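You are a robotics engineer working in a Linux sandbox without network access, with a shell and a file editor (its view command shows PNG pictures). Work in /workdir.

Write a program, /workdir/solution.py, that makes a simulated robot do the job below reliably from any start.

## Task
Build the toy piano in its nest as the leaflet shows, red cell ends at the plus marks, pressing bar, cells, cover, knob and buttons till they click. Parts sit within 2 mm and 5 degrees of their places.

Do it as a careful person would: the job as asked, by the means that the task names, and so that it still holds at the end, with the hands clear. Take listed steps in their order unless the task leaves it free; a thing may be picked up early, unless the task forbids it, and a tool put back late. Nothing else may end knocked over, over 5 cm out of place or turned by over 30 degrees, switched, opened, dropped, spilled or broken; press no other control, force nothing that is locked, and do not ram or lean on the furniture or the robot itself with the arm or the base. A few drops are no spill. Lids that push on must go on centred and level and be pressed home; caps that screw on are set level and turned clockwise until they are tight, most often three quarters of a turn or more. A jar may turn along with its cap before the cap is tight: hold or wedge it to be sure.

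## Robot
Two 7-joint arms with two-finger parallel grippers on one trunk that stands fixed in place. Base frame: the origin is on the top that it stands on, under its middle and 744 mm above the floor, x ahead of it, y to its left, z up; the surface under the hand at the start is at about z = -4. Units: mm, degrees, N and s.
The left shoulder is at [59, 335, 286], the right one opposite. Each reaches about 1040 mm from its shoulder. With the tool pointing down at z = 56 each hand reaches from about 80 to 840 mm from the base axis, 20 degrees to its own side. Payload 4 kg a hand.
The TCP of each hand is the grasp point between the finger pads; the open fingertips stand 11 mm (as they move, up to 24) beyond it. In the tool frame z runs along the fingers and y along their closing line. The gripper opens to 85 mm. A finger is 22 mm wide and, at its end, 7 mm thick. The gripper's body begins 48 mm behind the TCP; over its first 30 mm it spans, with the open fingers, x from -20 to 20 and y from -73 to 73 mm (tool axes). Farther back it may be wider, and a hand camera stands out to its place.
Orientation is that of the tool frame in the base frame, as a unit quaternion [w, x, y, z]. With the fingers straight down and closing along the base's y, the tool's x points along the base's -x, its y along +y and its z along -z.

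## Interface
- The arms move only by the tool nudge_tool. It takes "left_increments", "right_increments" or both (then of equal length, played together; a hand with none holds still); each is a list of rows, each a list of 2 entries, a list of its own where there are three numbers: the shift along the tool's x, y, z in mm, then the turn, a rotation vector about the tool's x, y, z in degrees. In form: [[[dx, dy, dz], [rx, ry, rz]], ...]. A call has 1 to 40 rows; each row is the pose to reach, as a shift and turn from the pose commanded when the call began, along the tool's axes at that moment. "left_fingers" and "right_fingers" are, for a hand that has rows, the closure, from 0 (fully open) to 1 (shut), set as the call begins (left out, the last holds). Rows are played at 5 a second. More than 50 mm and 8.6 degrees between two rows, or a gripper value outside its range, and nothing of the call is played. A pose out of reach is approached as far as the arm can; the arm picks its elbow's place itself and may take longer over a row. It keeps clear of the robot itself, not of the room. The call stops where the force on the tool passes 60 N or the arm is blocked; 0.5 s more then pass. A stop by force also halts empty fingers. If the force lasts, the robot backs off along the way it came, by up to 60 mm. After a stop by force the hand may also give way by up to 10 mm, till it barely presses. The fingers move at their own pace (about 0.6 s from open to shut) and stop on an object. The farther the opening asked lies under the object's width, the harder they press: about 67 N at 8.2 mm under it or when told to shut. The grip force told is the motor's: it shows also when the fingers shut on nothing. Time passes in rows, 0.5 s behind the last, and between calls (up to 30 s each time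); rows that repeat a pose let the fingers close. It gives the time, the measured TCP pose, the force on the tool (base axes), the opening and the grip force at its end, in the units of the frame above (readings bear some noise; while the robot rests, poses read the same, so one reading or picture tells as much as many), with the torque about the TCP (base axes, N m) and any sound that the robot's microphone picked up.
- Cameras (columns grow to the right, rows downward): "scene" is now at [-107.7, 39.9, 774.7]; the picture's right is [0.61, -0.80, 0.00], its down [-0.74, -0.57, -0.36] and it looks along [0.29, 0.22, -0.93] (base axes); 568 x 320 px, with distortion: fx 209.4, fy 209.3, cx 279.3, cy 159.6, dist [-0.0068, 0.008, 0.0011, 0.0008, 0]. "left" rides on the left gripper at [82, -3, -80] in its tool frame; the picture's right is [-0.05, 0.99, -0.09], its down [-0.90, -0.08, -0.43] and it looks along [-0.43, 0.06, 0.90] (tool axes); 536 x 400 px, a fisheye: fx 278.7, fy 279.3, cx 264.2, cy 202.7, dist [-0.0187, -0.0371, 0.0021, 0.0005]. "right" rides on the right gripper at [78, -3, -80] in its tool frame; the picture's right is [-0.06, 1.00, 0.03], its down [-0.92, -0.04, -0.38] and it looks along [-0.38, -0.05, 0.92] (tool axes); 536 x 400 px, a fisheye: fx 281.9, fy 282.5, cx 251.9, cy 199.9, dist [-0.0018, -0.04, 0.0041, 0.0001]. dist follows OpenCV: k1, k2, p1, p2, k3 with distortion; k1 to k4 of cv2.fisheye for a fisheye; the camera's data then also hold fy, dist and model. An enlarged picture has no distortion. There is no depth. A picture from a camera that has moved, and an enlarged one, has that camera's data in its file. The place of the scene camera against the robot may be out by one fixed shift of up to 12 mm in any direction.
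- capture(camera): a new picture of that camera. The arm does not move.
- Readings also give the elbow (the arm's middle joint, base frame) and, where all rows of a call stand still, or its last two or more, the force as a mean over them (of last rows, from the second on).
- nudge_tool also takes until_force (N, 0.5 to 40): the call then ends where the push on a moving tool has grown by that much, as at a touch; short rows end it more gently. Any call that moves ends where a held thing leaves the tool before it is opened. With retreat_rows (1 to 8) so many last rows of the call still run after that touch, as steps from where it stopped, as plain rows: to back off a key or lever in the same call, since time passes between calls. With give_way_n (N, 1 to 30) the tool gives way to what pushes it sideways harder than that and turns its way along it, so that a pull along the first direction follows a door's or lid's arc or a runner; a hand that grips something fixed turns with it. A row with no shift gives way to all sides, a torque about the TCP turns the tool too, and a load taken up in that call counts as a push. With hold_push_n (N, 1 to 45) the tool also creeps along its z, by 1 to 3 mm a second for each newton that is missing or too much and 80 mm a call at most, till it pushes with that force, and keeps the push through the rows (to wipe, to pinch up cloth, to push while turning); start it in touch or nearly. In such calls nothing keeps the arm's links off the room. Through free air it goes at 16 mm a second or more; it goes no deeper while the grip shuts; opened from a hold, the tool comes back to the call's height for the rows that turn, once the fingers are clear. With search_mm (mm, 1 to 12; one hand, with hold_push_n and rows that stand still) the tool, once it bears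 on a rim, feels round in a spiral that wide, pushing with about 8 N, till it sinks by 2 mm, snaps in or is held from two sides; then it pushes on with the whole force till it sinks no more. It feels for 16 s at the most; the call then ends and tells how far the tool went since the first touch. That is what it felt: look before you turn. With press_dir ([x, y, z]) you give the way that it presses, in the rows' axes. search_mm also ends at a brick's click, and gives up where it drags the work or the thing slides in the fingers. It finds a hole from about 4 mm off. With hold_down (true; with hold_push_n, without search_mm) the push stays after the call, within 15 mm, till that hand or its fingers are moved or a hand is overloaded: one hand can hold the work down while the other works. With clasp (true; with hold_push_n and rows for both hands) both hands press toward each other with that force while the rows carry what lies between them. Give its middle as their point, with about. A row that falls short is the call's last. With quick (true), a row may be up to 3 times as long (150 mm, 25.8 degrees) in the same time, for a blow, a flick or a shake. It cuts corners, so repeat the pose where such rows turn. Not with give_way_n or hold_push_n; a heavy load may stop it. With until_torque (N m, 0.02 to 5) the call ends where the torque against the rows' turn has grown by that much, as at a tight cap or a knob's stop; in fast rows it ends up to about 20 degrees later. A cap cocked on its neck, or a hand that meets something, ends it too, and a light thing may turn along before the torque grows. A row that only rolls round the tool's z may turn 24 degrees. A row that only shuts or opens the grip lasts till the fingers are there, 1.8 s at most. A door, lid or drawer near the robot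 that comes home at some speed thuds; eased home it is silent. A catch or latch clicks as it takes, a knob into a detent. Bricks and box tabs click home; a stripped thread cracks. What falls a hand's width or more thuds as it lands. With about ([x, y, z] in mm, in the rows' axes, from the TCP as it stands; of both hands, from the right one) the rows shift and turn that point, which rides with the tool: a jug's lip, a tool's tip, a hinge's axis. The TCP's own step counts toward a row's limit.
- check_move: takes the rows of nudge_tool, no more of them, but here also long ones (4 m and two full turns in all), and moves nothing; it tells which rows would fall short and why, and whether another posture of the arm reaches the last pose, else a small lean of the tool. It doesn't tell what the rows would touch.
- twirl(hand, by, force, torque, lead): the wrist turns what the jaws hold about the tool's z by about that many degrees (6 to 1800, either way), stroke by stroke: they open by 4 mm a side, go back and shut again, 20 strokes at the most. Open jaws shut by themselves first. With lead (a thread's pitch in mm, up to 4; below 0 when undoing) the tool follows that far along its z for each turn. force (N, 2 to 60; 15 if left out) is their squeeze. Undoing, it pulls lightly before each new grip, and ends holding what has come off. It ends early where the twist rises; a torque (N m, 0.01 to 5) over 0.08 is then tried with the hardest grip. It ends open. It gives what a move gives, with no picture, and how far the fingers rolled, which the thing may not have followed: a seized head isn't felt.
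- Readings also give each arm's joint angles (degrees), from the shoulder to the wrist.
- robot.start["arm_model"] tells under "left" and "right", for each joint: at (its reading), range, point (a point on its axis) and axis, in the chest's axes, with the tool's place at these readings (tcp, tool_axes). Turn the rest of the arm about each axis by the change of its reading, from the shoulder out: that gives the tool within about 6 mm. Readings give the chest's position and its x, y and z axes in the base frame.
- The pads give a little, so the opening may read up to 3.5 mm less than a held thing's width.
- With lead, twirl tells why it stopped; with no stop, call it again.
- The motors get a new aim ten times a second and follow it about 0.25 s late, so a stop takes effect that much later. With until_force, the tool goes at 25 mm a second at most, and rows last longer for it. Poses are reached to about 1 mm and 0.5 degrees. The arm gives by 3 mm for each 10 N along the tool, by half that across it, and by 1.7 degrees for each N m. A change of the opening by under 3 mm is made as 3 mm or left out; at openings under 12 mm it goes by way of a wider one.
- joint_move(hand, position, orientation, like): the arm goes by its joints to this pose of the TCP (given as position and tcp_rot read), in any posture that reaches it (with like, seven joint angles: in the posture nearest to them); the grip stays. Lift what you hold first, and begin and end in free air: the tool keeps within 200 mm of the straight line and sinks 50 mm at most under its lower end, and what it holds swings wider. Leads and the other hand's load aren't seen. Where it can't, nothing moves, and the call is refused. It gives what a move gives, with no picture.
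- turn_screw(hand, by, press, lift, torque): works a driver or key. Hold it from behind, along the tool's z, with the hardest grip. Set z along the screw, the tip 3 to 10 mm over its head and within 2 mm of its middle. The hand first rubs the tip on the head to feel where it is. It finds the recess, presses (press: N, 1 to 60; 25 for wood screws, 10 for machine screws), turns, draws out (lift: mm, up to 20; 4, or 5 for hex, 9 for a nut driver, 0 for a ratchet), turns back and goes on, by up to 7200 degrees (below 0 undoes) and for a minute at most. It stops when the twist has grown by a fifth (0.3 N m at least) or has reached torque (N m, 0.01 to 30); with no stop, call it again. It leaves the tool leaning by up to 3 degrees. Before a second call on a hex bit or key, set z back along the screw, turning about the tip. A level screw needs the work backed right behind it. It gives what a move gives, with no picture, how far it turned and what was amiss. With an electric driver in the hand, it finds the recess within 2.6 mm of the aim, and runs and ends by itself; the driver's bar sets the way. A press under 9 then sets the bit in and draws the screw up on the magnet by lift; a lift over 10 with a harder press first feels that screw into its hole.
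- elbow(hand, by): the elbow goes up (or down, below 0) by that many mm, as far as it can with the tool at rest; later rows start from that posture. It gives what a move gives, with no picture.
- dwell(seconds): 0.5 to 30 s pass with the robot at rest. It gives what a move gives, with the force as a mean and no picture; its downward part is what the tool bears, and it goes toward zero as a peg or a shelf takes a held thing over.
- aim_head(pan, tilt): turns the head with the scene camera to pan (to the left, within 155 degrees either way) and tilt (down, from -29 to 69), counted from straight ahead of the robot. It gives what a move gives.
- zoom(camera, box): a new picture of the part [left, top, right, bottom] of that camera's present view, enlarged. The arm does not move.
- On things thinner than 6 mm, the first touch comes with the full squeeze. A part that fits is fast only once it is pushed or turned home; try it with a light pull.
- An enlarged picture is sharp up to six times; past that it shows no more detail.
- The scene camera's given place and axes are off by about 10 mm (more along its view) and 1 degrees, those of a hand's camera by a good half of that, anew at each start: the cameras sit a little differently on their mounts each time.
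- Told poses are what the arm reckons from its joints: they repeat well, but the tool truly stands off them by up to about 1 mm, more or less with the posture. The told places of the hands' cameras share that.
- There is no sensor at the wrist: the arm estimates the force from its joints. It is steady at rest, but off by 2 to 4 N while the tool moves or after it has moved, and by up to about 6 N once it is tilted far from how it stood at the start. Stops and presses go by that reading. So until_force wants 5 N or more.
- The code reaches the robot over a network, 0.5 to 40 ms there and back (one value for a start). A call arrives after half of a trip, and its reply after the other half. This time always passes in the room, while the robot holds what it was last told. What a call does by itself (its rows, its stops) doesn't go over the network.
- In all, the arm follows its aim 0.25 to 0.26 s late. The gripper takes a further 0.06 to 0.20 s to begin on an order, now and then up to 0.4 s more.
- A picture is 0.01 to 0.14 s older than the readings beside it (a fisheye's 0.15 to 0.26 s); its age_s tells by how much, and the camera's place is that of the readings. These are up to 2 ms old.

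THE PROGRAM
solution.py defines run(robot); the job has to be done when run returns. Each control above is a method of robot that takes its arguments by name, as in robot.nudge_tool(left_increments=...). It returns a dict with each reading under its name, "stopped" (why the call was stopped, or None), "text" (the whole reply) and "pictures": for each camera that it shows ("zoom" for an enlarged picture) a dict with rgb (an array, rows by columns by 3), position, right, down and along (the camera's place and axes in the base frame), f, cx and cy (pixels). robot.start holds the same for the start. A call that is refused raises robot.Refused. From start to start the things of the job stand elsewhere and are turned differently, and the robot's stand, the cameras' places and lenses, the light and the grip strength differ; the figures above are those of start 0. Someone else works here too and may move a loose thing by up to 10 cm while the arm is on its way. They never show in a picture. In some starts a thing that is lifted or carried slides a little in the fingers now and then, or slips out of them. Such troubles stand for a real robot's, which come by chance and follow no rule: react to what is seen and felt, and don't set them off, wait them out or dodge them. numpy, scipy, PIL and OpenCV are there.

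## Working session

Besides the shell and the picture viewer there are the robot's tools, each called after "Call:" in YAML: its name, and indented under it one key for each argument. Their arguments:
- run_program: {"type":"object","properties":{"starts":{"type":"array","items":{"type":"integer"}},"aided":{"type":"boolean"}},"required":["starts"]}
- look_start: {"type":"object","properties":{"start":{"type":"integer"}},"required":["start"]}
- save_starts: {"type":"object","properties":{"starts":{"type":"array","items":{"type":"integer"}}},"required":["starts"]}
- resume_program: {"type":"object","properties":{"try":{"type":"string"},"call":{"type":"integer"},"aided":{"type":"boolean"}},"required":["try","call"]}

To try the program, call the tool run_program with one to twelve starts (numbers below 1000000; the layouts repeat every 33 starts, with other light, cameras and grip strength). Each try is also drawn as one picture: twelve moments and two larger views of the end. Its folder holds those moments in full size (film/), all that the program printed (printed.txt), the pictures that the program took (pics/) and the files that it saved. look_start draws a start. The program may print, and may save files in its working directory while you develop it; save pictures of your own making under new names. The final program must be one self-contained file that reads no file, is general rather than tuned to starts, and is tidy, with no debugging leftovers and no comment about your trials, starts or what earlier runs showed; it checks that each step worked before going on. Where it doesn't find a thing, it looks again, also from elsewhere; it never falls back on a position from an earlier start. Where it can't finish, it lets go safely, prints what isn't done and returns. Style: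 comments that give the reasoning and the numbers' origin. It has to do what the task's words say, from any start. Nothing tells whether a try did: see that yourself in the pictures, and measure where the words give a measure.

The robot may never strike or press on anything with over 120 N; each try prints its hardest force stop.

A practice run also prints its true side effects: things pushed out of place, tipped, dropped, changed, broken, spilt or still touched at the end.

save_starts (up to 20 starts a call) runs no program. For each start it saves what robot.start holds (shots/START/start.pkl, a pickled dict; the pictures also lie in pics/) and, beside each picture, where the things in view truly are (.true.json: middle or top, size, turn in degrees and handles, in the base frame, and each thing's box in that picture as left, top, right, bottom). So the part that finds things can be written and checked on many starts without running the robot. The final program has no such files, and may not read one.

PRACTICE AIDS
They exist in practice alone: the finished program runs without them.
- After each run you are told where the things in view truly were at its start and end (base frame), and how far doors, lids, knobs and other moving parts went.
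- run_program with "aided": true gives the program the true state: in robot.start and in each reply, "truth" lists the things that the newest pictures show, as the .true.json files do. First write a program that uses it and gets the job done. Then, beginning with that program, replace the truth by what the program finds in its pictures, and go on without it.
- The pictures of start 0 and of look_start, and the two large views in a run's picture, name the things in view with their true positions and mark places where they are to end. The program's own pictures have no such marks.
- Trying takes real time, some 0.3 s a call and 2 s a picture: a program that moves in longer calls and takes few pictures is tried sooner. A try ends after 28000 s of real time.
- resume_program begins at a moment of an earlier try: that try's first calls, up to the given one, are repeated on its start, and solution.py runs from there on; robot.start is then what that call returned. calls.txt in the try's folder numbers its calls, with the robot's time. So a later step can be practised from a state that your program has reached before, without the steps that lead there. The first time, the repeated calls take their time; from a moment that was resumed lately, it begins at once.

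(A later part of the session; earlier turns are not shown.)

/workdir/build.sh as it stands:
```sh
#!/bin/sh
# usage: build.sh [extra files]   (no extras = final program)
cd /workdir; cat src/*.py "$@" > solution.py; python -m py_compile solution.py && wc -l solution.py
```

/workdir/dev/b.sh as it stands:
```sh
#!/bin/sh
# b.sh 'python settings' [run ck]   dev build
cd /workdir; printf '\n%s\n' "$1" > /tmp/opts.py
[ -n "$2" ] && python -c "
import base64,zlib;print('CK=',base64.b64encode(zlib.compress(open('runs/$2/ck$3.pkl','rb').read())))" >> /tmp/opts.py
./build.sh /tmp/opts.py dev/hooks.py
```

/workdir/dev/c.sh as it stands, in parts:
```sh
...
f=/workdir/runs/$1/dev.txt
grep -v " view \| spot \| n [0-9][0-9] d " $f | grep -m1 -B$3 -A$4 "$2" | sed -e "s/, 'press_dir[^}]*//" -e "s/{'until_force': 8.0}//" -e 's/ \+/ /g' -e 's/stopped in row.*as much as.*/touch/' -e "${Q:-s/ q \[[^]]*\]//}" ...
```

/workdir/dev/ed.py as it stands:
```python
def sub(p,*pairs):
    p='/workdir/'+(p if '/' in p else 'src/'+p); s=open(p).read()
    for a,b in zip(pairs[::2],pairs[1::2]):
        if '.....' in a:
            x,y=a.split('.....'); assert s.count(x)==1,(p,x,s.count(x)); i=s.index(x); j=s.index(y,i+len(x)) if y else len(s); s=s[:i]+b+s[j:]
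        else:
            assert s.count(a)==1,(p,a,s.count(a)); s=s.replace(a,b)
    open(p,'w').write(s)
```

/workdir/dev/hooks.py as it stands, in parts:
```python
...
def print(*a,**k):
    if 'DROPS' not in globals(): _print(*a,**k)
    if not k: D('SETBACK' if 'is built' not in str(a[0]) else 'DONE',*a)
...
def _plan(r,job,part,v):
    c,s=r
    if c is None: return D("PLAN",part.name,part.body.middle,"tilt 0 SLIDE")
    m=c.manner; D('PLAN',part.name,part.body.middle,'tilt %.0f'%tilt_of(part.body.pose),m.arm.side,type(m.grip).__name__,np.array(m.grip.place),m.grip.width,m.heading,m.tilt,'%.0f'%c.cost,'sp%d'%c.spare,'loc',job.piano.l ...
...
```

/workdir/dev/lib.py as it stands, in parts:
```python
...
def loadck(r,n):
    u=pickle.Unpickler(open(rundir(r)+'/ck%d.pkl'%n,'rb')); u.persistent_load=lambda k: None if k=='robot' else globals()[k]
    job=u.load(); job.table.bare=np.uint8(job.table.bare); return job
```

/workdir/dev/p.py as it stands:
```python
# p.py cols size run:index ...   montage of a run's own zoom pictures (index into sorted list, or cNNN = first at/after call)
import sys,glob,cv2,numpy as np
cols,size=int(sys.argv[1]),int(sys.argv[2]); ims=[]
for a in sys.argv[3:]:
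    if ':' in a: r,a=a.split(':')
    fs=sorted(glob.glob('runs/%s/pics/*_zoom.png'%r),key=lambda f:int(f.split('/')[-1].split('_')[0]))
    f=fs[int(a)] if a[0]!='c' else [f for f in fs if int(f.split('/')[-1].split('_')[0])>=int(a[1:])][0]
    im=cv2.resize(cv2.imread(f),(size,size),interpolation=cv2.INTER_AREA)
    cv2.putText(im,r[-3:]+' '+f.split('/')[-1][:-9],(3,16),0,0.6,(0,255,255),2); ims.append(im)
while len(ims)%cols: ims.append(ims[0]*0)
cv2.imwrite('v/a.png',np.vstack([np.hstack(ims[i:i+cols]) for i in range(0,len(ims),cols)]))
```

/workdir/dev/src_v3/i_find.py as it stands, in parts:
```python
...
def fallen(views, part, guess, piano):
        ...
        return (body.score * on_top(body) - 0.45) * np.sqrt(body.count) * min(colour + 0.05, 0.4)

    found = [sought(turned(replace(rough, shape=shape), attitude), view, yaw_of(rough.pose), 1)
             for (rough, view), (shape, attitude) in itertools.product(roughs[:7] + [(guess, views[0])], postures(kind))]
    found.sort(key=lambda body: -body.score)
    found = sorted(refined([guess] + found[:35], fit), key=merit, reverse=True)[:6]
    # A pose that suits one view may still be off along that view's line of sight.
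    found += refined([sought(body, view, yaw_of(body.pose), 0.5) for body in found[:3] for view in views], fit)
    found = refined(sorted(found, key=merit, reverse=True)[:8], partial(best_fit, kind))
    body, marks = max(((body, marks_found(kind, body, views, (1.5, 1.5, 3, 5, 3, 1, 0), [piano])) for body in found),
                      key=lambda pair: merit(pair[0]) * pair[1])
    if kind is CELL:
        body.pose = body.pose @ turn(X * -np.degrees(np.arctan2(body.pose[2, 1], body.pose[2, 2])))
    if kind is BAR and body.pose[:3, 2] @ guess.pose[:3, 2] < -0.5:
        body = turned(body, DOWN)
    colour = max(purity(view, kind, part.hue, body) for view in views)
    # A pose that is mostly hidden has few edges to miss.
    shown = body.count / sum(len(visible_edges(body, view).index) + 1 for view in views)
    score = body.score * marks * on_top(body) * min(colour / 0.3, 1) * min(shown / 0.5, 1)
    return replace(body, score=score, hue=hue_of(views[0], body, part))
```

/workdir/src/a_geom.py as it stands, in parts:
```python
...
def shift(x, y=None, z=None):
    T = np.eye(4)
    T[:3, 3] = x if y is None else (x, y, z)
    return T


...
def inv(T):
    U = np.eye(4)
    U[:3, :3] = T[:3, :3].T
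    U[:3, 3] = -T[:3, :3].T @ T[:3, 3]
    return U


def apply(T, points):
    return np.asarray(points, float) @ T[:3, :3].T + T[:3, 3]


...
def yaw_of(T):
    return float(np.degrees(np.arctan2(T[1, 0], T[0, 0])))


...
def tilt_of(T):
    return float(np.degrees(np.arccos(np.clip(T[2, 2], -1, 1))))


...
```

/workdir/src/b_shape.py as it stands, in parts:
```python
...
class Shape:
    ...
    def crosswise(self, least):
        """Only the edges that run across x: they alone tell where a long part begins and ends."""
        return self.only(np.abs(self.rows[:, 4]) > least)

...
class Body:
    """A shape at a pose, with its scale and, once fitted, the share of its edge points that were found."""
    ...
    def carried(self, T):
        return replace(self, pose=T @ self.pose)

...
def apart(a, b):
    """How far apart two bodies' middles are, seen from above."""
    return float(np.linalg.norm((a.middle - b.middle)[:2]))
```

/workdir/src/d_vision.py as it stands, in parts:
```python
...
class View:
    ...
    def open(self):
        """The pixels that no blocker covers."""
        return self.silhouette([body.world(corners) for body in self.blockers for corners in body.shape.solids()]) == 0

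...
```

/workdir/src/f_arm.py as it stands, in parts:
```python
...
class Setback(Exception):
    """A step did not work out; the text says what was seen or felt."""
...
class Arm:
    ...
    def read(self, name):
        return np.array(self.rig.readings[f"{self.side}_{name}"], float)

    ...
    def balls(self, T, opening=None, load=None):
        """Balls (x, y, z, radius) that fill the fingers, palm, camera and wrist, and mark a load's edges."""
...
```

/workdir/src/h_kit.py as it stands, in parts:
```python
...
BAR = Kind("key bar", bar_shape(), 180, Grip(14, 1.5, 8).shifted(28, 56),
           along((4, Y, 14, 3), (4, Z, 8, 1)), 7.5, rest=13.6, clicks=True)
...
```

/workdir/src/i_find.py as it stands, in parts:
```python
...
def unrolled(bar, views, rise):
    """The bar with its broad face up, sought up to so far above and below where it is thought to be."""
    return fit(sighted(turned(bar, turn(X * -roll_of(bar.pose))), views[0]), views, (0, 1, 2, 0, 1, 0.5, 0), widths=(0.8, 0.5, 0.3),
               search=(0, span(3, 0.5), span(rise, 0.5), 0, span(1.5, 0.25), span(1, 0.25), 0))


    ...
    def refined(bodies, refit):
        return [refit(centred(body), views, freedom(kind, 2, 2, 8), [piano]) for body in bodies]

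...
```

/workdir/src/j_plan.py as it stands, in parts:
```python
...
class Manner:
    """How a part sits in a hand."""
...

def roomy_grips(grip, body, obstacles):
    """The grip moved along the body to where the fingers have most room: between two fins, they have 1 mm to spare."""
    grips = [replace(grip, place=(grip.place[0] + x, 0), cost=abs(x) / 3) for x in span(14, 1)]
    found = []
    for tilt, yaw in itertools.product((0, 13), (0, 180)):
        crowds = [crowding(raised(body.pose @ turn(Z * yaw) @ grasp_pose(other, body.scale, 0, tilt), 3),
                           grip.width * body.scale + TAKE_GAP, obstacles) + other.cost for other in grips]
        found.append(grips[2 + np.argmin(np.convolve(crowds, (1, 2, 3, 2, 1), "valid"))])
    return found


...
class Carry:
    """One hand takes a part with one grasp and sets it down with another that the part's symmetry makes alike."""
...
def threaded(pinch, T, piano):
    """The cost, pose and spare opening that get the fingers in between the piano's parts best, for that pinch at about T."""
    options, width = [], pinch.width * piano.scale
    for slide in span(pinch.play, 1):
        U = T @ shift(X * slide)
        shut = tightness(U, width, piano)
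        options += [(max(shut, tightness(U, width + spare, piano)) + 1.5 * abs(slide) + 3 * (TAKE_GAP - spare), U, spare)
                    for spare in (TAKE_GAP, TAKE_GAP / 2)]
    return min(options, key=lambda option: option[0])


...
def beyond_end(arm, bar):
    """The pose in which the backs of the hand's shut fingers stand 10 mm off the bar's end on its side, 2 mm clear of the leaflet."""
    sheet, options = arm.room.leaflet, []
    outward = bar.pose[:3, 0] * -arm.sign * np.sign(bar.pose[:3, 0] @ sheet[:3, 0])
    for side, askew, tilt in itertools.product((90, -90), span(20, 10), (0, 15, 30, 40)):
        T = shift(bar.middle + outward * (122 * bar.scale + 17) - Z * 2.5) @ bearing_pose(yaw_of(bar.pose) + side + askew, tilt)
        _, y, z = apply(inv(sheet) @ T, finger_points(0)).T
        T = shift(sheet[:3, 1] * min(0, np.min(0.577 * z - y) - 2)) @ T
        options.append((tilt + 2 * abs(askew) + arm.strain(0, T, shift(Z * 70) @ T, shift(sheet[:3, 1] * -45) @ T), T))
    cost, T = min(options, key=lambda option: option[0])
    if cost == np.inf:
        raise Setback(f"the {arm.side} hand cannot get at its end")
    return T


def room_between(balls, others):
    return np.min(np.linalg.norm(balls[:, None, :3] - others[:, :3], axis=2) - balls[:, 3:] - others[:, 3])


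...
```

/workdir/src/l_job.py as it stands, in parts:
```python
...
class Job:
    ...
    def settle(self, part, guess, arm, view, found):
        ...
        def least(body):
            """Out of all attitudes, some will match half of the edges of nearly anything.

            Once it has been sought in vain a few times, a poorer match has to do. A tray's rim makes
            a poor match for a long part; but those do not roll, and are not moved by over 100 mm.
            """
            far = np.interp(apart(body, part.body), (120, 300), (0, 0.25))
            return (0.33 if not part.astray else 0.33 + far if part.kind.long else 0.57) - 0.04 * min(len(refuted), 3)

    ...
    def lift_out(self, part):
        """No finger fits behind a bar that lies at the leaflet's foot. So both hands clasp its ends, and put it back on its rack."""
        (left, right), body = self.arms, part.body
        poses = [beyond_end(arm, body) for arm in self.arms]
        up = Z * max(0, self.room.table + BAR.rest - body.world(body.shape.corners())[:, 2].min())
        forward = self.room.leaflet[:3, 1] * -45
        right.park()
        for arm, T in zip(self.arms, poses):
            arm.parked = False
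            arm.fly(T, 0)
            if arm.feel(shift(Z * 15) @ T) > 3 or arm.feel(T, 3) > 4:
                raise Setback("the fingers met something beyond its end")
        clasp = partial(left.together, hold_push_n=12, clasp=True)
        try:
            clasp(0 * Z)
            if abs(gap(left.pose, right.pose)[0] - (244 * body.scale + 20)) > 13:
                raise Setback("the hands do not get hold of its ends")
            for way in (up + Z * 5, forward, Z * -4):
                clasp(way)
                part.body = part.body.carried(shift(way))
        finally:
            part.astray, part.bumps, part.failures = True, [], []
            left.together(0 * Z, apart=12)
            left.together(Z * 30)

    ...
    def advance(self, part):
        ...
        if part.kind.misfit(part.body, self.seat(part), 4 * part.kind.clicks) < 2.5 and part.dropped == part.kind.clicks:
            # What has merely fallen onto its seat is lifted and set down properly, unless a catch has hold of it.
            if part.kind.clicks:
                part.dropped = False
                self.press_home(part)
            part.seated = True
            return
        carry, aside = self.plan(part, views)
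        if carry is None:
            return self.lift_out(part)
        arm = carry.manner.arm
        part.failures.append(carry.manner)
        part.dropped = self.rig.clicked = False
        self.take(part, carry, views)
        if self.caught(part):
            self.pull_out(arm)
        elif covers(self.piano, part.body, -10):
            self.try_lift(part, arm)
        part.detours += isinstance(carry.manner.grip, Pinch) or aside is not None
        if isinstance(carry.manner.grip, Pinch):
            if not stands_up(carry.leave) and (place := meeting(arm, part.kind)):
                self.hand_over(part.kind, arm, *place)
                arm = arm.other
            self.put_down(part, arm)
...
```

```bash
cd /workdir && cat > /tmp/e.py <<'EOF'
exec(open('/workdir/dev/ed.py').read())
sub('i_find.py',
'''        # In a groove, the shadows beside it.....    found = refined(found, partial''',
'''        # In a groove, the shadows beside it match it better rolled than lying flat; its ends and holes tell otherwise.
        ends = kind.shape.crosswise(0.05)
        found += [replace(unrolled(replace(body, shape=ends), views, 8), shape=kind.shape) for body in found[:3]]
''')
EOF
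python /tmp/e.py; dev/reg.sh 'key bar' /tmp/bar1.txt; paste <(cut -d' ' -f1,8-10 /tmp/bar0.txt) <(cut -d' ' -f8-11 /tmp/bar1.txt) | awk '$2!=$5 || $2<0.55'; cat src/k_search.py | sed -n 60,135p
```

```text
017_30_276 0.54 99 99	0.54 99 99 8
017_30_473 0.46 1 0	0.46 1 0 10
024_18_263 0.52 2 0	0.52 2 0 10
024_18_303 0.30 1 0	0.30 1 0 10
024_18_373 0.29 99 99	0.29 99 99 8
024_18_400 0.30 99 99	0.30 99 99 7
030_117_423 0.45 3 1	0.45 3 1 10
041_229_433 0.21 178 90	0.21 178 90 7
041_229_816 0.47 1 0	0.47 1 0 6
049_253_1314 0.28 99 99	0.28 99 99 8
049_253_1528 0.24 99 99	0.24 99 99 8
051_253_10 0.41 99 99	0.41 99 99 7
066_278_369 0.23 1 41	0.57 1 1 7
070_300_102 0.20 5 47	0.20 5 47 7
070_300_115 0.46 2 28	0.46 2 28 7
                known += found
                known.sort(key=lambda body: -body.score)
                known[:] = [body for i, body in enumerate(known) if all(apart(body, other) > 11 for other in known[:i])]
        for part in waiting:
            self.tune(part)

    @property
    def hue_shift(self):
        """The hues of all keys are shifted alike, by up to half of the step from red to orange."""
        shifts = span(15, 1)
        misses = np.abs(wrap(np.subtract.outer(np.subtract.outer(self.key_hues, shifts), list(HUES.values())))).min(2)
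        return shifts[np.argmin(np.sum(np.minimum(misses, 12) ** 2, axis=0) + shifts ** 2 / 4)]

    def tune(self, part):
        """Sets the hues in which a key is sought; for one that may have fallen on the base, short of the base's."""
        if part.kind is KEY:
            part.hue = HUES[part.colour] + self.hue_shift
            step = wrap(self.base.hue - part.hue)
            if part.astray and 8 < abs(step) < 34:
                part.hue += step / 2 - np.copysign(17, step)

    def could_be(self, part, body):
        """Whether a key's hue is nearer to that part's than to any other key's."""
        return body.hue is None or part.colour == min(HUES, key=lambda name: abs(wrap(body.hue - self.hue_shift - HUES[name])))

    def look_about(self, arm, body):
        """A thing that was moved lies within 100 mm; all else may have changed as well."""
        self.unseen[:] = 1
        self.note(arm.look(around(body.middle, 110 + body.size / 2)), body.middle, 130)

    def loose(self, part, body):
        """Whether it is neither printed on a leaflet nor something that is known to be there.

        The ends of two built-in cells look like one more, and the bar makes a poor match for the strip.
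        """
        known = [Body(part.kind.shape, shift(self.base.world(other.seat[:3, 3])) @ turn(rotvec(self.base.pose)))
                 for other in self.parts if other.seated and other.looks == part.looks]
        known += [bar for bar in self.sightings[BAR.name, None][:1] if part.kind is STRIP and body.score < 0.33]
        return (self.room.clearance(np.append(body.middle, 0)[None]) > -12
                and not any(covers(other, body, 8) and abs(other.pose[:3, 0] @ body.pose[:3, 0]) > 0.97 for other in known))

    def forget(self, body):
        """Clears the place of a body that is about to be taken: look-alikes go with the thing itself."""
        corners = body.shape.corners()
        outline = body.world(corners * 1.1 + 5 * np.sign(corners - corners.mean(0)))[:, 1::-1] / 2 + (275, 0)
        cv2.fillConvexPoly(self.bare, cv2.convexHull(np.int32(outline)), 1)
        for known in self.sightings.values():
            known[:] = [other for other in known if not covers(body, other)]

    def credit(self, part, body):
        """A sighting's score; less where a closer look found nothing, where another part fits better, or far from a fall."""
        rivals = [other for looks, known in self.sightings.items() for other in known
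                  if looks[0] != part.kind.name and other.score > body.score]
        doubts = (sum(covers(other, body) for other in rivals) + 2 * (not self.could_be(part, body))
                  + sum(covers(other, body, 14) for other in self.refuted[part.looks]))
        return body.score * 0.6 ** doubts / (1 + part.astray * apart(body, part.body or self.base) / 400)

    def next_sighting(self, part):
        """The likeliest place of the part. If none is known, looks around its last place first, then everywhere."""
        known, credit = self.sightings[part.looks], partial(self.credit, part)
        for _ in range(3):
            for reach in (130, 300, np.inf):
                near = np.linalg.norm(self.points - (part.body or self.base).middle, axis=1) < reach
                while max(map(credit, known), default=0) < 0.33 and self.survey(near):
                    pass
            if known:
                return known.pop(int(np.argmax([credit(body) for body in known])))
            self.unseen[:] = 1
            part.astray = True
        raise Lost(f"the {part.name} is nowhere to be seen")

    def neighbours(self, body):
        return [other for known in self.sightings.values() for other in known
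                if other.score > 0.6 and 14 < apart(body, other) < 160]

    def free_spots(self, part, attitude):
```

```bash
cd /workdir && cat > /tmp/e.py <<'EOF'
exec(open('/workdir/dev/ed.py').read())
sub('i_find.py',
'''    found = sorted(found, key=merit, reverse=True)[:8].....    body, marks = max''',
'''    found = refined(sorted(found, key=merit, reverse=True)[:8], partial(best_fit, kind))
    if kind is BAR:
        # In a groove, the shadows beside it match it better rolled than lying flat; its ends and holes tell otherwise.
        ends = [unrolled(replace(body, shape=kind.shape.crosswise(0.05)), views, 8) for body in found[:4]]
        found += refined([replace(body, shape=kind.shape) for body in ends], partial(best_fit, kind))
''')
EOF
python /tmp/e.py; dev/reg.sh 'key bar' /tmp/bar1.txt; paste <(cut -d' ' -f1,8-10 /tmp/bar0.txt) <(cut -d' ' -f8-11 /tmp/bar1.txt) | awk '$2!=$5 || $2<0.55'
```

```text
017_30_276 0.54 99 99	0.54 99 99 8
017_30_473 0.46 1 0	0.46 1 0 10
024_18_263 0.52 2 0	0.52 2 0 10
024_18_303 0.30 1 0	0.30 1 0 10
024_18_373 0.29 99 99	0.29 99 99 8
024_18_400 0.30 99 99	0.30 99 99 7
030_117_423 0.45 3 1	0.45 3 1 10
041_229_433 0.21 178 90	0.21 178 90 7
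041_229_816 0.47 1 0	0.47 1 0 7
049_253_1314 0.28 99 99	0.28 99 99 9
049_253_1528 0.24 99 99	0.24 99 99 10
051_253_10 0.41 99 99	0.41 99 99 7
066_278_369 0.23 1 41	0.57 1 1 8
070_300_102 0.20 5 47	0.56 1 2 8
070_300_115 0.46 2 28	0.46 2 28 7
```

```bash
cd /workdir && cat > /tmp/e.py <<'EOF'
exec(open('/workdir/dev/ed.py').read())
sub('l_job.py',
'''            far = np.interp(apart(body, part.body), (120, 300), (0, 0.25))
''','''            far = np.interp(apart(body, part.body), (120, 300), (0.11 * (part.kind is BAR), 0.25))
''',
'''        """The next carry, and the free spot where it ends if the seat is easier to get to from there......        kind, body = part.kind, part.body''',
'''        """The next carry, and the free spot where it ends if the seat is easier to get to from there."""
''',
'''        x, y, _ = apply(inv(self.room.leaflet), body.middle).....        cost, carry, pose = min(''',
'''        x, y, z = apply(inv(self.room.leaflet), body.middle)
        # A poor match may be the rack's rim, and the rack must stay where it is.
        if kind is BAR and abs(x) < 212 and y > -25 and body.score > 0.3:
            # While an end is still on its rail, one hand mostly gets it.
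            cost = sum(beyond_end(arm, body)[0] for arm in self.arms) / 2 + 200 * (z > 9 and not part.failures)
            options.append((cost + 100 * part.failures.count(CLASP), Carry(cost, CLASP, None, None), None))
''',
'''        poses = [beyond_end(arm, body) for arm in self.arms]
''','''        poses = [beyond_end(arm, body)[1] for arm in self.arms]
''',
'''                part.body = part.body.carried(shift(way))
        finally:
            part.astray, part.bumps, part.failures = True, [], []
''','''                part.body = part.body.carried(shift(way))
            part.astray, part.bumps, part.failures = True, [], []
        finally:
''',
'''        if carry is None:
            return self.lift_out(part)
        arm = carry.manner.arm
        part.failures.append(carry.manner)
''','''        part.failures.append(carry.manner)
        if carry.manner == CLASP:
            return self.lift_out(part)
        arm = carry.manner.arm
''')
sub('j_plan.py',
'''def roomy_grips(''','''CLASP = Manner(None, None, 0, 0)    # between both hands


def roomy_grips(''',
'''    """The pose in which the backs of the hand's shut fingers stand 10 mm off the bar's end on its side, 2 mm clear of the leaflet."""''',
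'''    """The cost and pose for the backs of shut fingers to stand 10 mm off the bar's end on their side, 2 mm clear of the leaflet."""''',
'''    cost, T = min(options, key=lambda option: option[0])
    if cost == np.inf:
        raise Setback(f"the {arm.side} hand cannot get at its end")
    return T
''','''    return min(options, key=lambda option: option[0])
''')
EOF
cat dev/ed.py; python /tmp/e.py; sed -i 's/if c is None: return D("PLAN"/if c.manner.arm is None: return D("PLAN"/' dev/hooks.py; sed -n '/def plan/,/near, piano/p' src/l_job.py; dev/b.sh 'UPTO=11' 051_start253 521
```

```text
def sub(p,*pairs):
    p='/workdir/'+(p if '/' in p else 'src/'+p); s=open(p).read()
    for a,b in zip(pairs[::2],pairs[1::2]):
        if '.....' in a:
            x,y=a.split('.....'); assert s.count(x)==1,(p,x,s.count(x)); i=s.index(x); j=s.index(y,i+len(x)) if y else len(s); s=s[:i]+b+s[j:]
        else:
            assert s.count(a)==1,(p,a,s.count(a)); s=s.replace(a,b)
    open(p,'w').write(s)
    def plan(self, part, views):
        """The next carry, and the free spot where it ends if the seat is easier to get to from there.

        There is no carry for a bar that had better be lifted away from the leaflet first.
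        """
        kind, body = part.kind, part.body
        near, piano = part.bumps + self.table.neighbours(body), None
3077 solution.pyTraceback (most recent call last):
  File "/tmp/e.py", line 2, in <module>
    sub('l_job.py',
    ~~~^^^^^^^^^^^^
    '''            far = np.interp(apart(body, part.body), (120, 300), (0, 0.25))
    ^^^^^^^^^^^^^^^^^^^^^^^^^^^^^^^^^^^^^^^^^^^^^^^^^^^^^^^^^^^^^^^^^^^^^^^^^^^^^
    ...<30 lines>...
            arm = carry.manner.arm
            ^^^^^^^^^^^^^^^^^^^^^^
    ''')
    ^^^^
  File "<string>", line 5, in sub
ValueError: substring not found
```

```bash
cd /workdir && sed -i 's/from there\.\.\.\.\.\. /from there..... /' /tmp/e.py && python /tmp/e.py && dev/b.sh 'UPTO=11' 051_start253 521 && cat > /tmp/t.py <<'EOF'
exec(open('/workdir/dev/lib.py').read())
seen={}
for d in sorted(glob.glob('runs/0[4-7]*'),reverse=True):
    s=int(d.split('start')[1])%33; cks=sorted(int(os.path.basename(f)[2:-4]) for f in glob.glob(d+'/ck*.pkl'))
    if s in seen or not cks: continue
    try: job=loadck(d[5:],cks[0])
    except Exception as e: continue
    sheet=job.room.leaflet; bar=Body(BAR.shape,sheet@shift(5,-7,0),job.piano.scale)
    out=[]
    for arm in job.arms:
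        c,T=beyond_end(arm,bar); out.append((round(c),round(180-tilt_of(T)),round(yaw_of(inv(sheet)@T))))
    rb=room_between(*[arm.balls(beyond_end(arm,bar)[1],0) for arm in job.arms])
    seen[s]=1; print(s,d[5:],cks[0],sheet[:2,3].round(),round(yaw_of(sheet)),out,round(rb))
EOF
python /tmp/t.py | sort -n
```

```text
3076 solution.py
0 067_start297 63 [530. 295.] -83 [(28, 0, -90), (14, 0, -90)] 154
1 067_start298 72 [558. -78.] -89 [(11, 0, -90), (29, 0, -90)] 148
2 068_start299 75 [ 543. -115.] -94 [(15, 0, -90), (27, 0, -90)] 143
3 072_start300 501 [567. -68.] -79 [(11, 0, -90), (30, 15, 90)] 155
4 068_start301 65 [599. 135.] -100 [(27, 15, 90), (14, 0, -90)] 155
5 068_start302 62 [638. 284.] -104 [(18, 0, -90), (30, 15, 90)] 137
6 068_start303 75 [553. -69.] -92 [(17, 0, -90), (25, 0, -90)] 154
7 068_start304 60 [602. 136.] -103 [(27, 15, 90), (14, 0, -90)] 135
8 054_start272 557 [567. 358.] -88 [(28, 0, -90), (30, 15, 90)] 144
9 046_start240 60 [541. 253.] -88 [(31, 0, -90), (14, 0, -90)] 150
10 064_start274 427 [590. 184.] -98 [(27, 15, 90), (14, 0, -90)] 136
11 047_start242 56 [544. 329.] -87 [(28, 0, -90), (20, 0, -90)] 143
12 047_start243 73 [485. 320.] -85 [(21, 0, -90), (14, 0, -90)] 144
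13 066_start277 62 [580. 431.] -98 [(11, 0, -90), (63, 40, 90)] 148
14 066_start278 55 [568.  30.] -93 [(28, 0, -90), (13, 0, -90)] 139
15 066_start279 60 [600. 172.] -98 [(27, 15, 90), (14, 0, -90)] 157
16 066_start280 66 [449. 486.] -77 [(15, 0, -90), (43, 30, 90)] 141
17 066_start281 63 [ 559. -141.] -81 [(14, 0, -90), (34, 0, -90)] 152
18 066_start282 64 [614. 327.] -104 [(14, 0, -90), (31, 15, 90)] 133
19 066_start283 56 [588. 248.] -95 [(27, 15, 90), (14, 0, -90)] 137
20 066_start284 58 [642. 322.] -104 [(15, 0, -90), (31, 15, 90)] 160
21 066_start285 52 [584. 109.] -97 [(27, 15, 90), (14, 0, -90)] 154
22 066_start286 54 [567. -69.] -91 [(14, 0, -90), (29, 0, -90)] 148
23 067_start287 56 [534. 311.] -86 [(25, 0, -90), (14, 0, -90)] 149
24 067_start288 67 [ 505. -192.] -87 [(14, 0, -90), (38, 0, -90)] 154
25 067_start289 72 [503. 420.] -81 [(21, 0, -90), (33, 15, 90)] 149
26 067_start290 61 [591. 293.] -97 [(24, 0, -90), (14, 0, -90)] 148
27 067_start291 64 [602. 289.] -98 [(23, 0, -90), (19, 0, -90)] 134
28 067_start292 71 [ 565. -100.] -76 [(11, 0, -90), (30, 15, 90)] 155
29 067_start293 67 [463. 464.] -79 [(17, 0, -90), (43, 30, 90)] 136
30 067_start294 58 [596. 132.] -98 [(27, 15, 90), (14, 0, -90)] 137
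31 067_start295 75 [582. 322.] -94 [(23, 0, -90), (30, 15, 90)] 142
32 067_start296 67 [558. 413.] -92 [(15, 0, -90), (43, 30, 90)] 159
```

Call:
resume_program:
  try: "051_start253"
  call: 521
  aided: true

```text
start 253: the program ran to its end; ended at 1471 s after 165 calls; force stops 0; side effects: none; picture: runs/073_start253/film.png
truly, at the start (base frame, mm): contact board middle [445.0, -68.0, 6.0], turned 88.0 degrees; dome strip middle [497.0, -67.0, 8.0], turned -91.0 degrees; red piano key middle [596.0, 240.0, -1.0], turned 64.0 degrees; orange piano key middle [473.0, 254.0, 3.0], turned 177.0 degrees; yellow piano key middle [340.0, 163.0, 3.0], turned -77.0 degrees; green piano key middle [295.0, 261.0, 3.0], turned 84.0 degrees; teal piano key middle [307.0, 323.0, 3.0], turned 91.0 degrees; blue piano key middle [422.0, 363.0, 3.0], turned -44.0 degrees; purple piano key middle [106.0, 142.0, -1.0], turned 27.0 degrees; pink piano key middle [398.0, 450.0, -1.0], turned 123.0 degrees; large speaker middle [643.0, -499.0, -2.0], turned 45.0 degrees; key bar middle [549.0, -68.0, 9.0], turned 80.0 degrees; dry cell middle [401.0, -288.0, 5.0], turned -176.0 degrees; dry cell middle [362.0, -367.0, 5.0], turned -164.0 degrees; dry cell middle [304.0, -430.0, -1.0], turned -16.0 degrees; piano cover middle [177.0, -373.0, 15.0], turned -93.0 degrees
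truly, at the end (base frame, mm): contact board middle [255.0, -62.0, 5.0], turned -92.0 degrees; dome strip middle [255.0, -62.0, 11.0], turned -91.0 degrees; red piano key middle [285.0, 35.0, 22.0], turned -92.0 degrees; orange piano key middle [284.0, 8.0, 22.0], turned -92.0 degrees; yellow piano key middle [284.0, -21.0, 22.0], turned -91.0 degrees; green piano key middle [283.0, -49.0, 22.0], turned -91.0 degrees; teal piano key middle [282.0, -77.0, 22.0], turned -91.0 degrees; blue piano key middle [282.0, -105.0, 22.0], turned -91.0 degrees; purple piano key middle [281.0, -133.0, 22.0], turned -91.0 degrees; pink piano key middle [280.0, -161.0, 22.0], turned -92.0 degrees; large speaker middle [643.0, -499.0, -2.0], turned 45.0 degrees; key bar middle [327.0, -64.0, 32.0], turned -91.0 degrees; dry cell middle [401.0, -288.0, 5.0], turned -176.0 degrees; dry cell middle [362.0, -367.0, 5.0], turned -164.0 degrees; dry cell middle [304.0, -430.0, -1.0], turned -16.0 degrees; piano cover middle [177.0, -373.0, 15.0], turned -93.0 degrees
key bar: it does not click
All parts are fitted, but these do not look right: cover, purple knob, red button, yellow button, green button.
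```

```bash
cd /workdir && grep "TRY\|FALLEN\|PLAN\|SETBACK\|together\|feel<lift" runs/073_start253/dev.txt | sed "s/ q \[.*//; s/{'until_force': 8.0}//" | cut -c1-170 | head -40
```

```text
1120.3 TRY ck521 key bar astray
1130.0 FALLEN #4 key bar [2, 1, 0] sc 0.71 n 1176 [569.31 -54.35   1.41] up [-0.01 -0.85  0.52] cpu 8 [([569.0, -55.0, 2.0], 120)]
1130.0 PLAN key bar [569.31 -54.35   1.41] tilt 0 SLIDE
1159.0    c532 nudge l move<feel<lift_out 10  p [561.0, 85.5, 35.8] F [1.9, -2.0, -0.5] o 0.0 25.9
1160.9    c533 nudge l move<feel<lift_out 7  p [561.1, 85.5, 20.9] F [-0.1, -2.0, 0.9] o 0.0 25.7
1178.0    c539 nudge r move<feel<lift_out 8  p [556.9, -194.0, 40.1] F [-1.9, 0.7, 1.6] o 0.0 27.6
1179.9    c540 nudge r move<feel<lift_out 7  p [557.1, -193.9, 25.0] F [-0.6, 1.9, 2.9] o 0.0 27.2
1182.4    c541 nudge l together<lift_out<advance 10 {'hold_push_n': 12.0, 'clasp': 1.0} p [561.5, 73.6, 21.4] F [-3.8, 11.6, 6.0] o 0.0 26.1
1184.9    c542 nudge l together<lift_out<advance 10 {'hold_push_n': 12.0, 'clasp': 1.0} p [562.1, 73.7, 36.6] F [1.1, 11.5, -0.6] o 0.0 26.0
1187.4    c543 nudge l together<lift_out<advance 10 {'hold_push_n': 12.0, 'clasp': 1.0} p [517.4, 75.1, 36.6] F [1.8, 11.2, 1.1] o 0.0 26.1
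1189.9    c544 nudge l together<lift_out<advance 10 {'hold_push_n': 12.0, 'clasp': 1.0} p [517.3, 74.9, 34.2] F [0.3, 12.1, 3.2] o 0.0 26.0
1192.4    c545 nudge l together<lift_out<advance 10  p [516.6, 75.4, 35.4] F [0.8, -2.1, -0.1] o 0.0 25.7
1194.9    c546 nudge l together<lift_out<advance 10  p [516.3, 75.5, 65.2] F [0.3, -2.7, -0.4] o 0.0 26.0
1194.9 TRY ck546 key bar astray
1220.2 FALLEN #8 key bar [5, 4, 3] sc 0.82 n 1176 [531.95 -53.85   9.06] up [ 0. -0.  1.] cpu 8 [([532.0, -55.0, 9.0], 180)]
1220.2 PLAN key bar [531.95 -53.85   9.06] tilt 0 left Grip [28  0] 14 0 0 0 sp8 loc [-14. 204.   7.] yaw -179 sl -0 lean 0 
1291.3 SETBACK key bar: it does not click
1291.3 TRY ck597 key bar astray
1304.4 FALLEN #118 key bar [17, 16, 15] sc 0.61 n 1176 [327.86 -64.09  32.63] up [-0.  0. -1.] cpu 9 [([328.0, -64.0, 32.0], 180)]
1304.4 PLAN key bar [327.86 -64.09  32.63] tilt 180 left Pinch [1 0 4] 14 90 0 46 sp8 loc [ 1.  1. 30.] yaw 180 sl -0 lean 0 
1395.2 TRY ck635 key bar astray
1405.7 FALLEN #151 key bar [22, 21, 20] sc 0.86 n 1176 [185.14   0.04  -3.91] up [ 0. -0.  1.] cpu 8 [([185.0, -1.0, -4.0], 0)]
1405.7 PLAN key bar [185.14   0.04  -3.91] tilt 0 right Grip [28  0] 14 0 0 0 sp8 loc [ -60. -142.   -6.] yaw -179 sl -0 lean 0 
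1455.9 SETBACK All parts are fitted, but these do not look right: cover, purple knob, red button, yellow button, green button.
```

```bash
cd /workdir && sed -i 's/apart=12)/apart=18)/' src/l_job.py && for r in 068_start302 068_start304; do echo $r; awk '/DROPPED cell/{f=1} f' runs/$r/dev.txt | grep "DROPPED\|FALLEN\|PLAN\|SETBACK" | grep cell | cut -c1-190 | head -34; done
```

```text
068_start302
1167.5 DROPPED cell 1
1169.2 SETBACK cell 1: it slipped out of the fingers
1200.1 FALLEN #802 cell 1 [188, 187, 186] sc 0.00 n 589 [449.06 360.52  16.58] up [-0.17  0.    0.99] cpu 1 []
1200.1 SETBACK cell 1: it is not where it was thought to be
1223.8 FALLEN #807 cell 1 [192, 191, 190] sc 0.97 n 576 [362.53 -36.34  11.12] up [-0.  0.  1.] cpu 2 [([362.0, -36.0, 12.0], 5)]
1223.8 PLAN cell 1 [362.53 -36.34  11.12] tilt 0 left Pinch [0 0 0] 50.4 90 0 0 sp8 loc [397.  58.   2.] yaw -163 sl -0 lean -0 
1266.6 FALLEN #815 cell 1 [196, 195, 194] sc 1.00 n 579 [283.76   0.55   6.06] up [0. 0. 1.] cpu 2 [([283.0, 0.0, 6.0], 20)]
1266.6 PLAN cell 1 [283.76   0.55   6.06] tilt 0 left Grip [0 0] 14.3 180 0 8 sp8 loc [380. -32.  -3.] yaw -15 sl -0 lean 0 
1317.9 PLAN cell 2 [303.84 104.34   5.36] tilt 0 left Grip [0 0] 14.3 0 0 0 sp8 loc [269. -39.  -4.] yaw -179 sl -0 lean -0 
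1342.2 DROPPED cell 2
1344.0 SETBACK cell 2: it slipped out of the fingers
1358.7 FALLEN #837 cell 2 [206, 205, 204] sc 0.90 n 577 [493.93 314.4   10.24] up [0.01 0.   1.  ] cpu 2 [([494.0, 314.0, 11.0], 9)]
1358.7 PLAN cell 2 [493.93 314.4   10.24] tilt 0 left Pinch [0 0 0] 14.3 90 0 96 sp8 loc [  5. 100.   1.] yaw -0 sl -0 lean -25 
1382.9 SETBACK cell 2: the fingers met something beside it
1404.7 FALLEN #846 cell 2 [210, 209, 208] sc 0.88 n 637 [493.8  314.62  10.73] up [0.01 0.   1.  ] cpu 2 [([494.0, 314.0, 11.0], 11)]
1404.7 PLAN cell 2 [493.8  314.62  10.73] tilt 0 left Pinch [24  0  0] 14.3 90 0 147 sp8 loc [  5. 100.   2.] yaw -0 sl 0 lean -25 
068_start304
1090.6 DROPPED cell 1
1092.3 SETBACK cell 1: it slipped out of the fingers
1106.4 FALLEN #702 cell 1 [177, 176, 175] sc 0.88 n 502 [464.95 185.27  -1.25] up [ 0.01 -0.    1.  ] cpu 2 [([465.0, 187.0, -2.0], 172)]
1106.4 PLAN cell 1 [464.95 185.27  -1.25] tilt 0 left Pinch [24  0  0] 14.3 90 0 66 sp8 loc [-17. 105.  -3.] yaw -175 sl -0 lean 25 
1123.4 SETBACK cell 1: the fingers met something beside it
1142.3 FALLEN #711 cell 1 [181, 180, 179] sc 0.85 n 610 [465.48 185.07  -1.25] up [-0.01 -0.    1.  ] cpu 2 [([465.0, 187.0, -2.0], 172)]
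1142.3 PLAN cell 1 [465.48 185.07  -1.25] tilt 1 left Pinch [-24   0   0] 14.3 90 0 114 sp8 loc [-17. 105.  -3.] yaw -176 sl -0 lean 0 
1164.4 SETBACK cell 1: the fingers met something beside it
1182.1 FALLEN #720 cell 1 [185, 184, 183] sc 0.92 n 604 [465.6  185.02  -1.7 ] up [-0.03 -0.    1.  ] cpu 2 [([465.0, 187.0, -2.0], 172)]
1182.1 PLAN cell 1 [465.6  185.02  -1.7 ] tilt 2 left Grip [0 0] 14.3 0 13 238 sp8 loc [-17. 105.  -3.] yaw -176 sl 2 lean 0 
1201.2 SETBACK cell 1: the fingers met something beside it
1215.7 FALLEN #729 cell 1 [189, 188, 187] sc 0.94 n 612 [465.61 184.77  -1.56] up [-0.03 -0.    1.  ] cpu 2 [([465.0, 187.0, -2.0], 172)]
1215.7 PLAN cell 1 [465.61 184.77  -1.56] tilt 2 left Pinch [0 0 0] 50.4 -90 0 171 sp8 loc [-17. 105.  -3.] yaw -176 sl 6 lean 10 
1236.6 SETBACK cell 1: the fingers met something beside it
1251.8 FALLEN #738 cell 1 [193, 192, 191] sc 0.86 n 605 [465.52 184.68  -1.46] up [-0.03 -0.    1.  ] cpu 2 [([465.0, 187.0, -2.0], 172)]
1251.8 PLAN cell 1 [465.52 184.68  -1.46] tilt 2 left Grip [0 0] 14.3 0 13 396 sp8 loc [-17. 105.  -3.] yaw -176 sl 2 lean 0 
1274.8 SETBACK cell 1: the fingers met something beside it
1289.9 FALLEN #747 cell 1 [197, 196, 195] sc 0.93 n 609 [465.67 184.81  -1.45] up [-0.03 -0.    1.  ] cpu 2 [([465.0, 187.0, -2.0], 172)]
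1289.9 PLAN cell 1 [465.67 184.81  -1.45] tilt 2 left Pinch [-12   0   0] 14.3 90 45 302 sp8 loc [-17. 105.  -3.] yaw -176 sl 6 lean 8 
1318.9 SETBACK cell 1: the fingers met something beside it
1338.9 FALLEN #756 cell 1 [201, 200, 199] sc 0.87 n 610 [465.59 184.96  -1.28] up [-0.02  0.    1.  ] cpu 2 [([465.0, 187.0, -2.0], 172)]
1338.9 PLAN cell 1 [465.59 184.96  -1.28] tilt 1 right Grip [0 0] 50.4 270 20 310 sp8 loc [-17. 105.  -3.] yaw -176 sl 4 lean 1 ('ASIDE', array([335.  ,   0.57,  -2.23]))
1410.1 FALLEN #765 cell 1 [205, 204, 203] sc 0.78 n 604 [336.04   0.37  -2.62] up [-0.01  0.    1.  ] cpu 2 [([336.0, 1.0, -2.0], 168)]
1410.1 PLAN cell 1 [336.04   0.37  -2.62] tilt 1 right Grip [0 0] 14.3 180 0 0 sp8 loc [205.  17.  -4.] yaw -167 sl -0 lean 0 
1461.2 PLAN cell 2 [401.55 -51.21   6.37] tilt 0 right Grip [0 0] 50.4 90 0 40 sp8 loc [242.  98.   5.] yaw 4 sl -0 lean 0 ('ASIDE', array([335.57,   0.  ,  -2.23]))
1496.5 PLAN cell 2 [334.59   3.69  -2.93] tilt 0 right Grip [0 0] 14.3 180 0 0 sp8 loc [202.  15.  -4.] yaw 103 sl -0 lean 0 
1516.8 DROPPED cell 2
1518.5 SETBACK cell 2: it slipped out of the fingers
```

```bash
cd /workdir && sed -n '1,75p' src/c_models.py; grep -H "SETBACK.*slipped" runs/06[67]*/dev.txt | cut -c1-80; grep -h slipped runs/052*/printed.txt
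```

```text
# ---------------------------------------------------------------------------
# The kit, measured from enlarged pictures at scale 1 (key pitch 28 mm). All its parts
# share one scale. Base frame: origin on the floor under the middle of the row of key
# pins, x to the player's right, y away from the player.
# ---------------------------------------------------------------------------
KEY_X = (np.arange(8) - 3.5) * 28.0
CELL_X = (-36.0, 18.0, 72.0)
SOCKET_X = (-40.0, 0.0, 40.0)
MARK_X, MARK_Y = 17.2, 60.0     # polarity marks, from the middle of their cell's place
FLOOR_HEIGHT = 10.6             # the base's floor above the table


@cache
def base_shape():
    s = Shape()

    def blade(x, y, w, length, top):
        s.box((x - w, y - length, 0), (x + w, y + length, top - 2), edges=False)
        s.line((x, y - length, top), (x, y + length, top))
        for a in (-1, 1):
            s.line((x + a * w, y - length, 0), (x + a * w, y + length, 0), X * a, -Z)
            for b in (-1, 1):
                s.line((x + a * w, y + b * length, 0), (x + a * w, y + b * length, top - 2), X * a, Y * b)

    s.box((-108, -5.9, 0), (108, 5.9, 12.8), step=3)
    for x in KEY_X:
        s.pin(x, 0, 12.8, 25.05, 1.97, 1, 1.8)
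    for x in np.arange(-112, 113, 28):
        blade(x, -45, 0.6, 4, 19.7)
    for x in (-100, -56, 0, 56, 100):
        s.box((x - 1.9, -82, 0), (x + 1.9, -62, 2.05))
    for g in (-1, 1):
        s.pin(g * 56, -72, 2, 12.65, 1.97, 1, 1.8)
        for x, y, r, shoulder, tip in ((116, 0, 5, 25.6, 33.1), (118, -26, 4, 14.85, 22.05),
                                       (118, 66, 4, 14.85, 22.05)):
            s.drum((g * x, y, 0), r, shoulder)
            s.circle((g * x, y, shoulder), r, 90, 0)
            s.pin(g * x, y, shoulder, tip, 1.97, 1, 2)
    for x in (-63, -9, 45, 99):
        blade(x, 41, 1, 5, 16.1)
    for middle, g in itertools.product(CELL_X, (-1, 1)):
        x = middle + g * 18
        s.box((x - 2, 33.4, 0), (x + 2, 48.6, 3.8))
        s.box((x - 2, 31.35, 0), (x + 2, 33.4, 12.1))
        s.box((x - 2, 48.6, 0), (x + 2, 50.65, 12.1))
        # Only the stroke that plus and minus share: which is which is read from their colour.
        s.outline([(middle + g * MARK_X + a * 4.9, MARK_Y + b, 0) for a, b in ((1, 1), (-1, 1), (-1, -1), (1, -1))])
    s.circle((-96, 39, 6), 22.8, 90, 0)
    s.circle((-96, 39, 6), 21.3, 90, 180)
    s.circle((-96, 39, 0), 22.8, -90, 0)
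    for lo, hi in (((-128, -99), (-125.3, 75)), ((125.3, -99), (128, 75)),
                   ((-128, -99), (128, -96.6)), ((-128, 72.6), (128, 75))):
        s.box(lo + (0,), hi + (16.2,), edges=False)
    s.box((-136, -108, -10), (136, 84, -0.3), edges=False)
    s.box((-147, -120, -10), (147, 95, -5), edges=False)
    return s


def board_shape():
    s = Shape(1.0)
    s.box((-112.9, -11, 0), (112.9, 11, 1.6), step=3)
    for x in KEY_X:
        s.circle((x, 0, 1.6), 5)
    for x in (-56, 56):
        s.hole(x, 2.3, 1.6)
    return s


@cache
def strip_shape(curl=0.0):
    """The rubber strip, with its ends bent up (or down, below 0) by curl degrees."""
    s = Shape(1.0)
    s.box((-110, -8, 0), (110, 8, 2.8), step=2.5)
    s.boxes.clear()
    for x in KEY_X:
runs/066_start279/dev.txt: 812.4 SETBACK cell 2: it slipped out of the fingers
runs/066_start279/dev.txt: 877.9 SETBACK cell 3: it slipped out of the fingers
runs/066_start280/dev.txt:1016.7 SETBACK speaker: it slipped out of the fingers
runs/066_start281/dev.txt:1025.2 SETBACK speaker: it slipped out of the fingers
runs/066_start286/dev.txt: 162.8 SETBACK contact board: it slipped out of the fi
runs/067_start292/dev.txt: 254.9 SETBACK dome strip: it slipped out of the finge
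runs/067_start293/dev.txt:1084.9 SETBACK cover: it slipped out of the fingers
dome strip: it slipped out of the fingers
contact board: it slipped out of the fingers
cell 2: it slipped out of the fingers
cell 2: it slipped out of the fingers
cell 2: it slipped out of the fingers
cell 2: it slipped out of the fingers
cover: it slipped out of the fingers
contact board: it slipped out of the fingers
contact board: it slipped out of the fingers
cell 2: it slipped out of the fingers
cover: it slipped out of the fingers
purple knob: it slipped out of the fingers
cell 1: it slipped out of the fingers
purple key: it slipped out of the fingers
cell 3: it slipped out of the fingers
dome strip: it slipped out of the fingers
```

```bash
cd /workdir && for d in runs/0[2-7]*; do [ -f $d/dev.txt ] || continue; awk -v r=${d:5} '/DROPPED/{dr=$1} /nudge/{last=$0} /SETBACK (cell|speaker).*slipped/{ if ($1-dr>5){f=1; split(last,a," "); w=a[5]} } f&&/PLAN/{match($0,/loc \[[^]]*\] yaw -?[0-9]*/); print r,$3,$4,w,substr($0,RSTART,RLENGTH); f=0}' $d/dev.txt; done | cut -c1-130; ls -d runs/0[2-7]*/dev.txt | wc -l
```

```text
024_start38 cell 2 fly<travel<insert 
030_start100 cell 1 fly<travel<insert 
030_start100 cell 1 fly<travel<set_aside 
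030_start100 cell 1 fly<travel<insert 
033_start200 cell 3 fly<travel<insert 
036_start204 cell 1 fly<travel<insert 
039_start232 cell 3 fly<travel<set_aside 
046_start234 speaker [ fly<travel<insert 
046_start234 cell 1 fly<travel<set_aside 
046_start245 speaker [ fly<travel<insert 
046_start245 cell 2 fly<travel<insert 
047_start242 speaker [590.48 fly<travel<insert 
047_start244 cell 1 fly<travel<insert 
047_start248 cell 2 fly<travel<insert 
047_start249 speaker [541.51 fly<travel<insert 
049_start255 cell 2 fly<travel<set_aside 
049_start257 cell 1 move<feel<set_aside 
049_start264 cell 3 fly<travel<set_aside 
053_start266 speaker [ fly<travel<insert 
053_start272 speaker [ fly<travel<insert 
053_start272 speaker [377.67 fly<travel<hand_over 
053_start272 speaker [439.33 fly<travel<insert 
058_start269 cell 1 fly<travel<set_aside loc [371. -31.  -4.] yaw -179
058_start269 cell 2 fly<travel<insert loc [148. 128.  -4.] yaw 88
062_start269 cell 1 fly<travel<insert loc [20. 41. 14.] yaw 85
063_start266 cell 1 fly<travel<set_aside loc [13. 51.  8.] yaw 128
063_start266 cell 1 fly<travel<set_aside loc [14. 51.  9.] yaw 128
063_start266 cell 1 fly<travel<insert loc [-84.  73.  21.] yaw 0
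063_start266 cell 1 fly<travel<insert loc [-86.  75.  21.] yaw 2
066_start279 cell 2 fly<travel<set_aside loc [443.  98.  -2.] yaw -25
066_start279 cell 3 fly<travel<set_aside loc [165. 136.   1.] yaw -24
066_start280 speaker [429.56 fly<travel<carry_round loc [157. 190.  -1.] yaw 107
066_start281 speaker [345.42 fly<travel<insert loc [-95.  39.   7.] yaw 136
068_start302 speaker [461.8 move<insert<advance loc [-96.  39.   6.] yaw 121
184
```

```bash
cd /workdir && python dev/p.py 3 430 068_start302:204 205 206 068_start304:175 176 177
```

```text
(no output)
```

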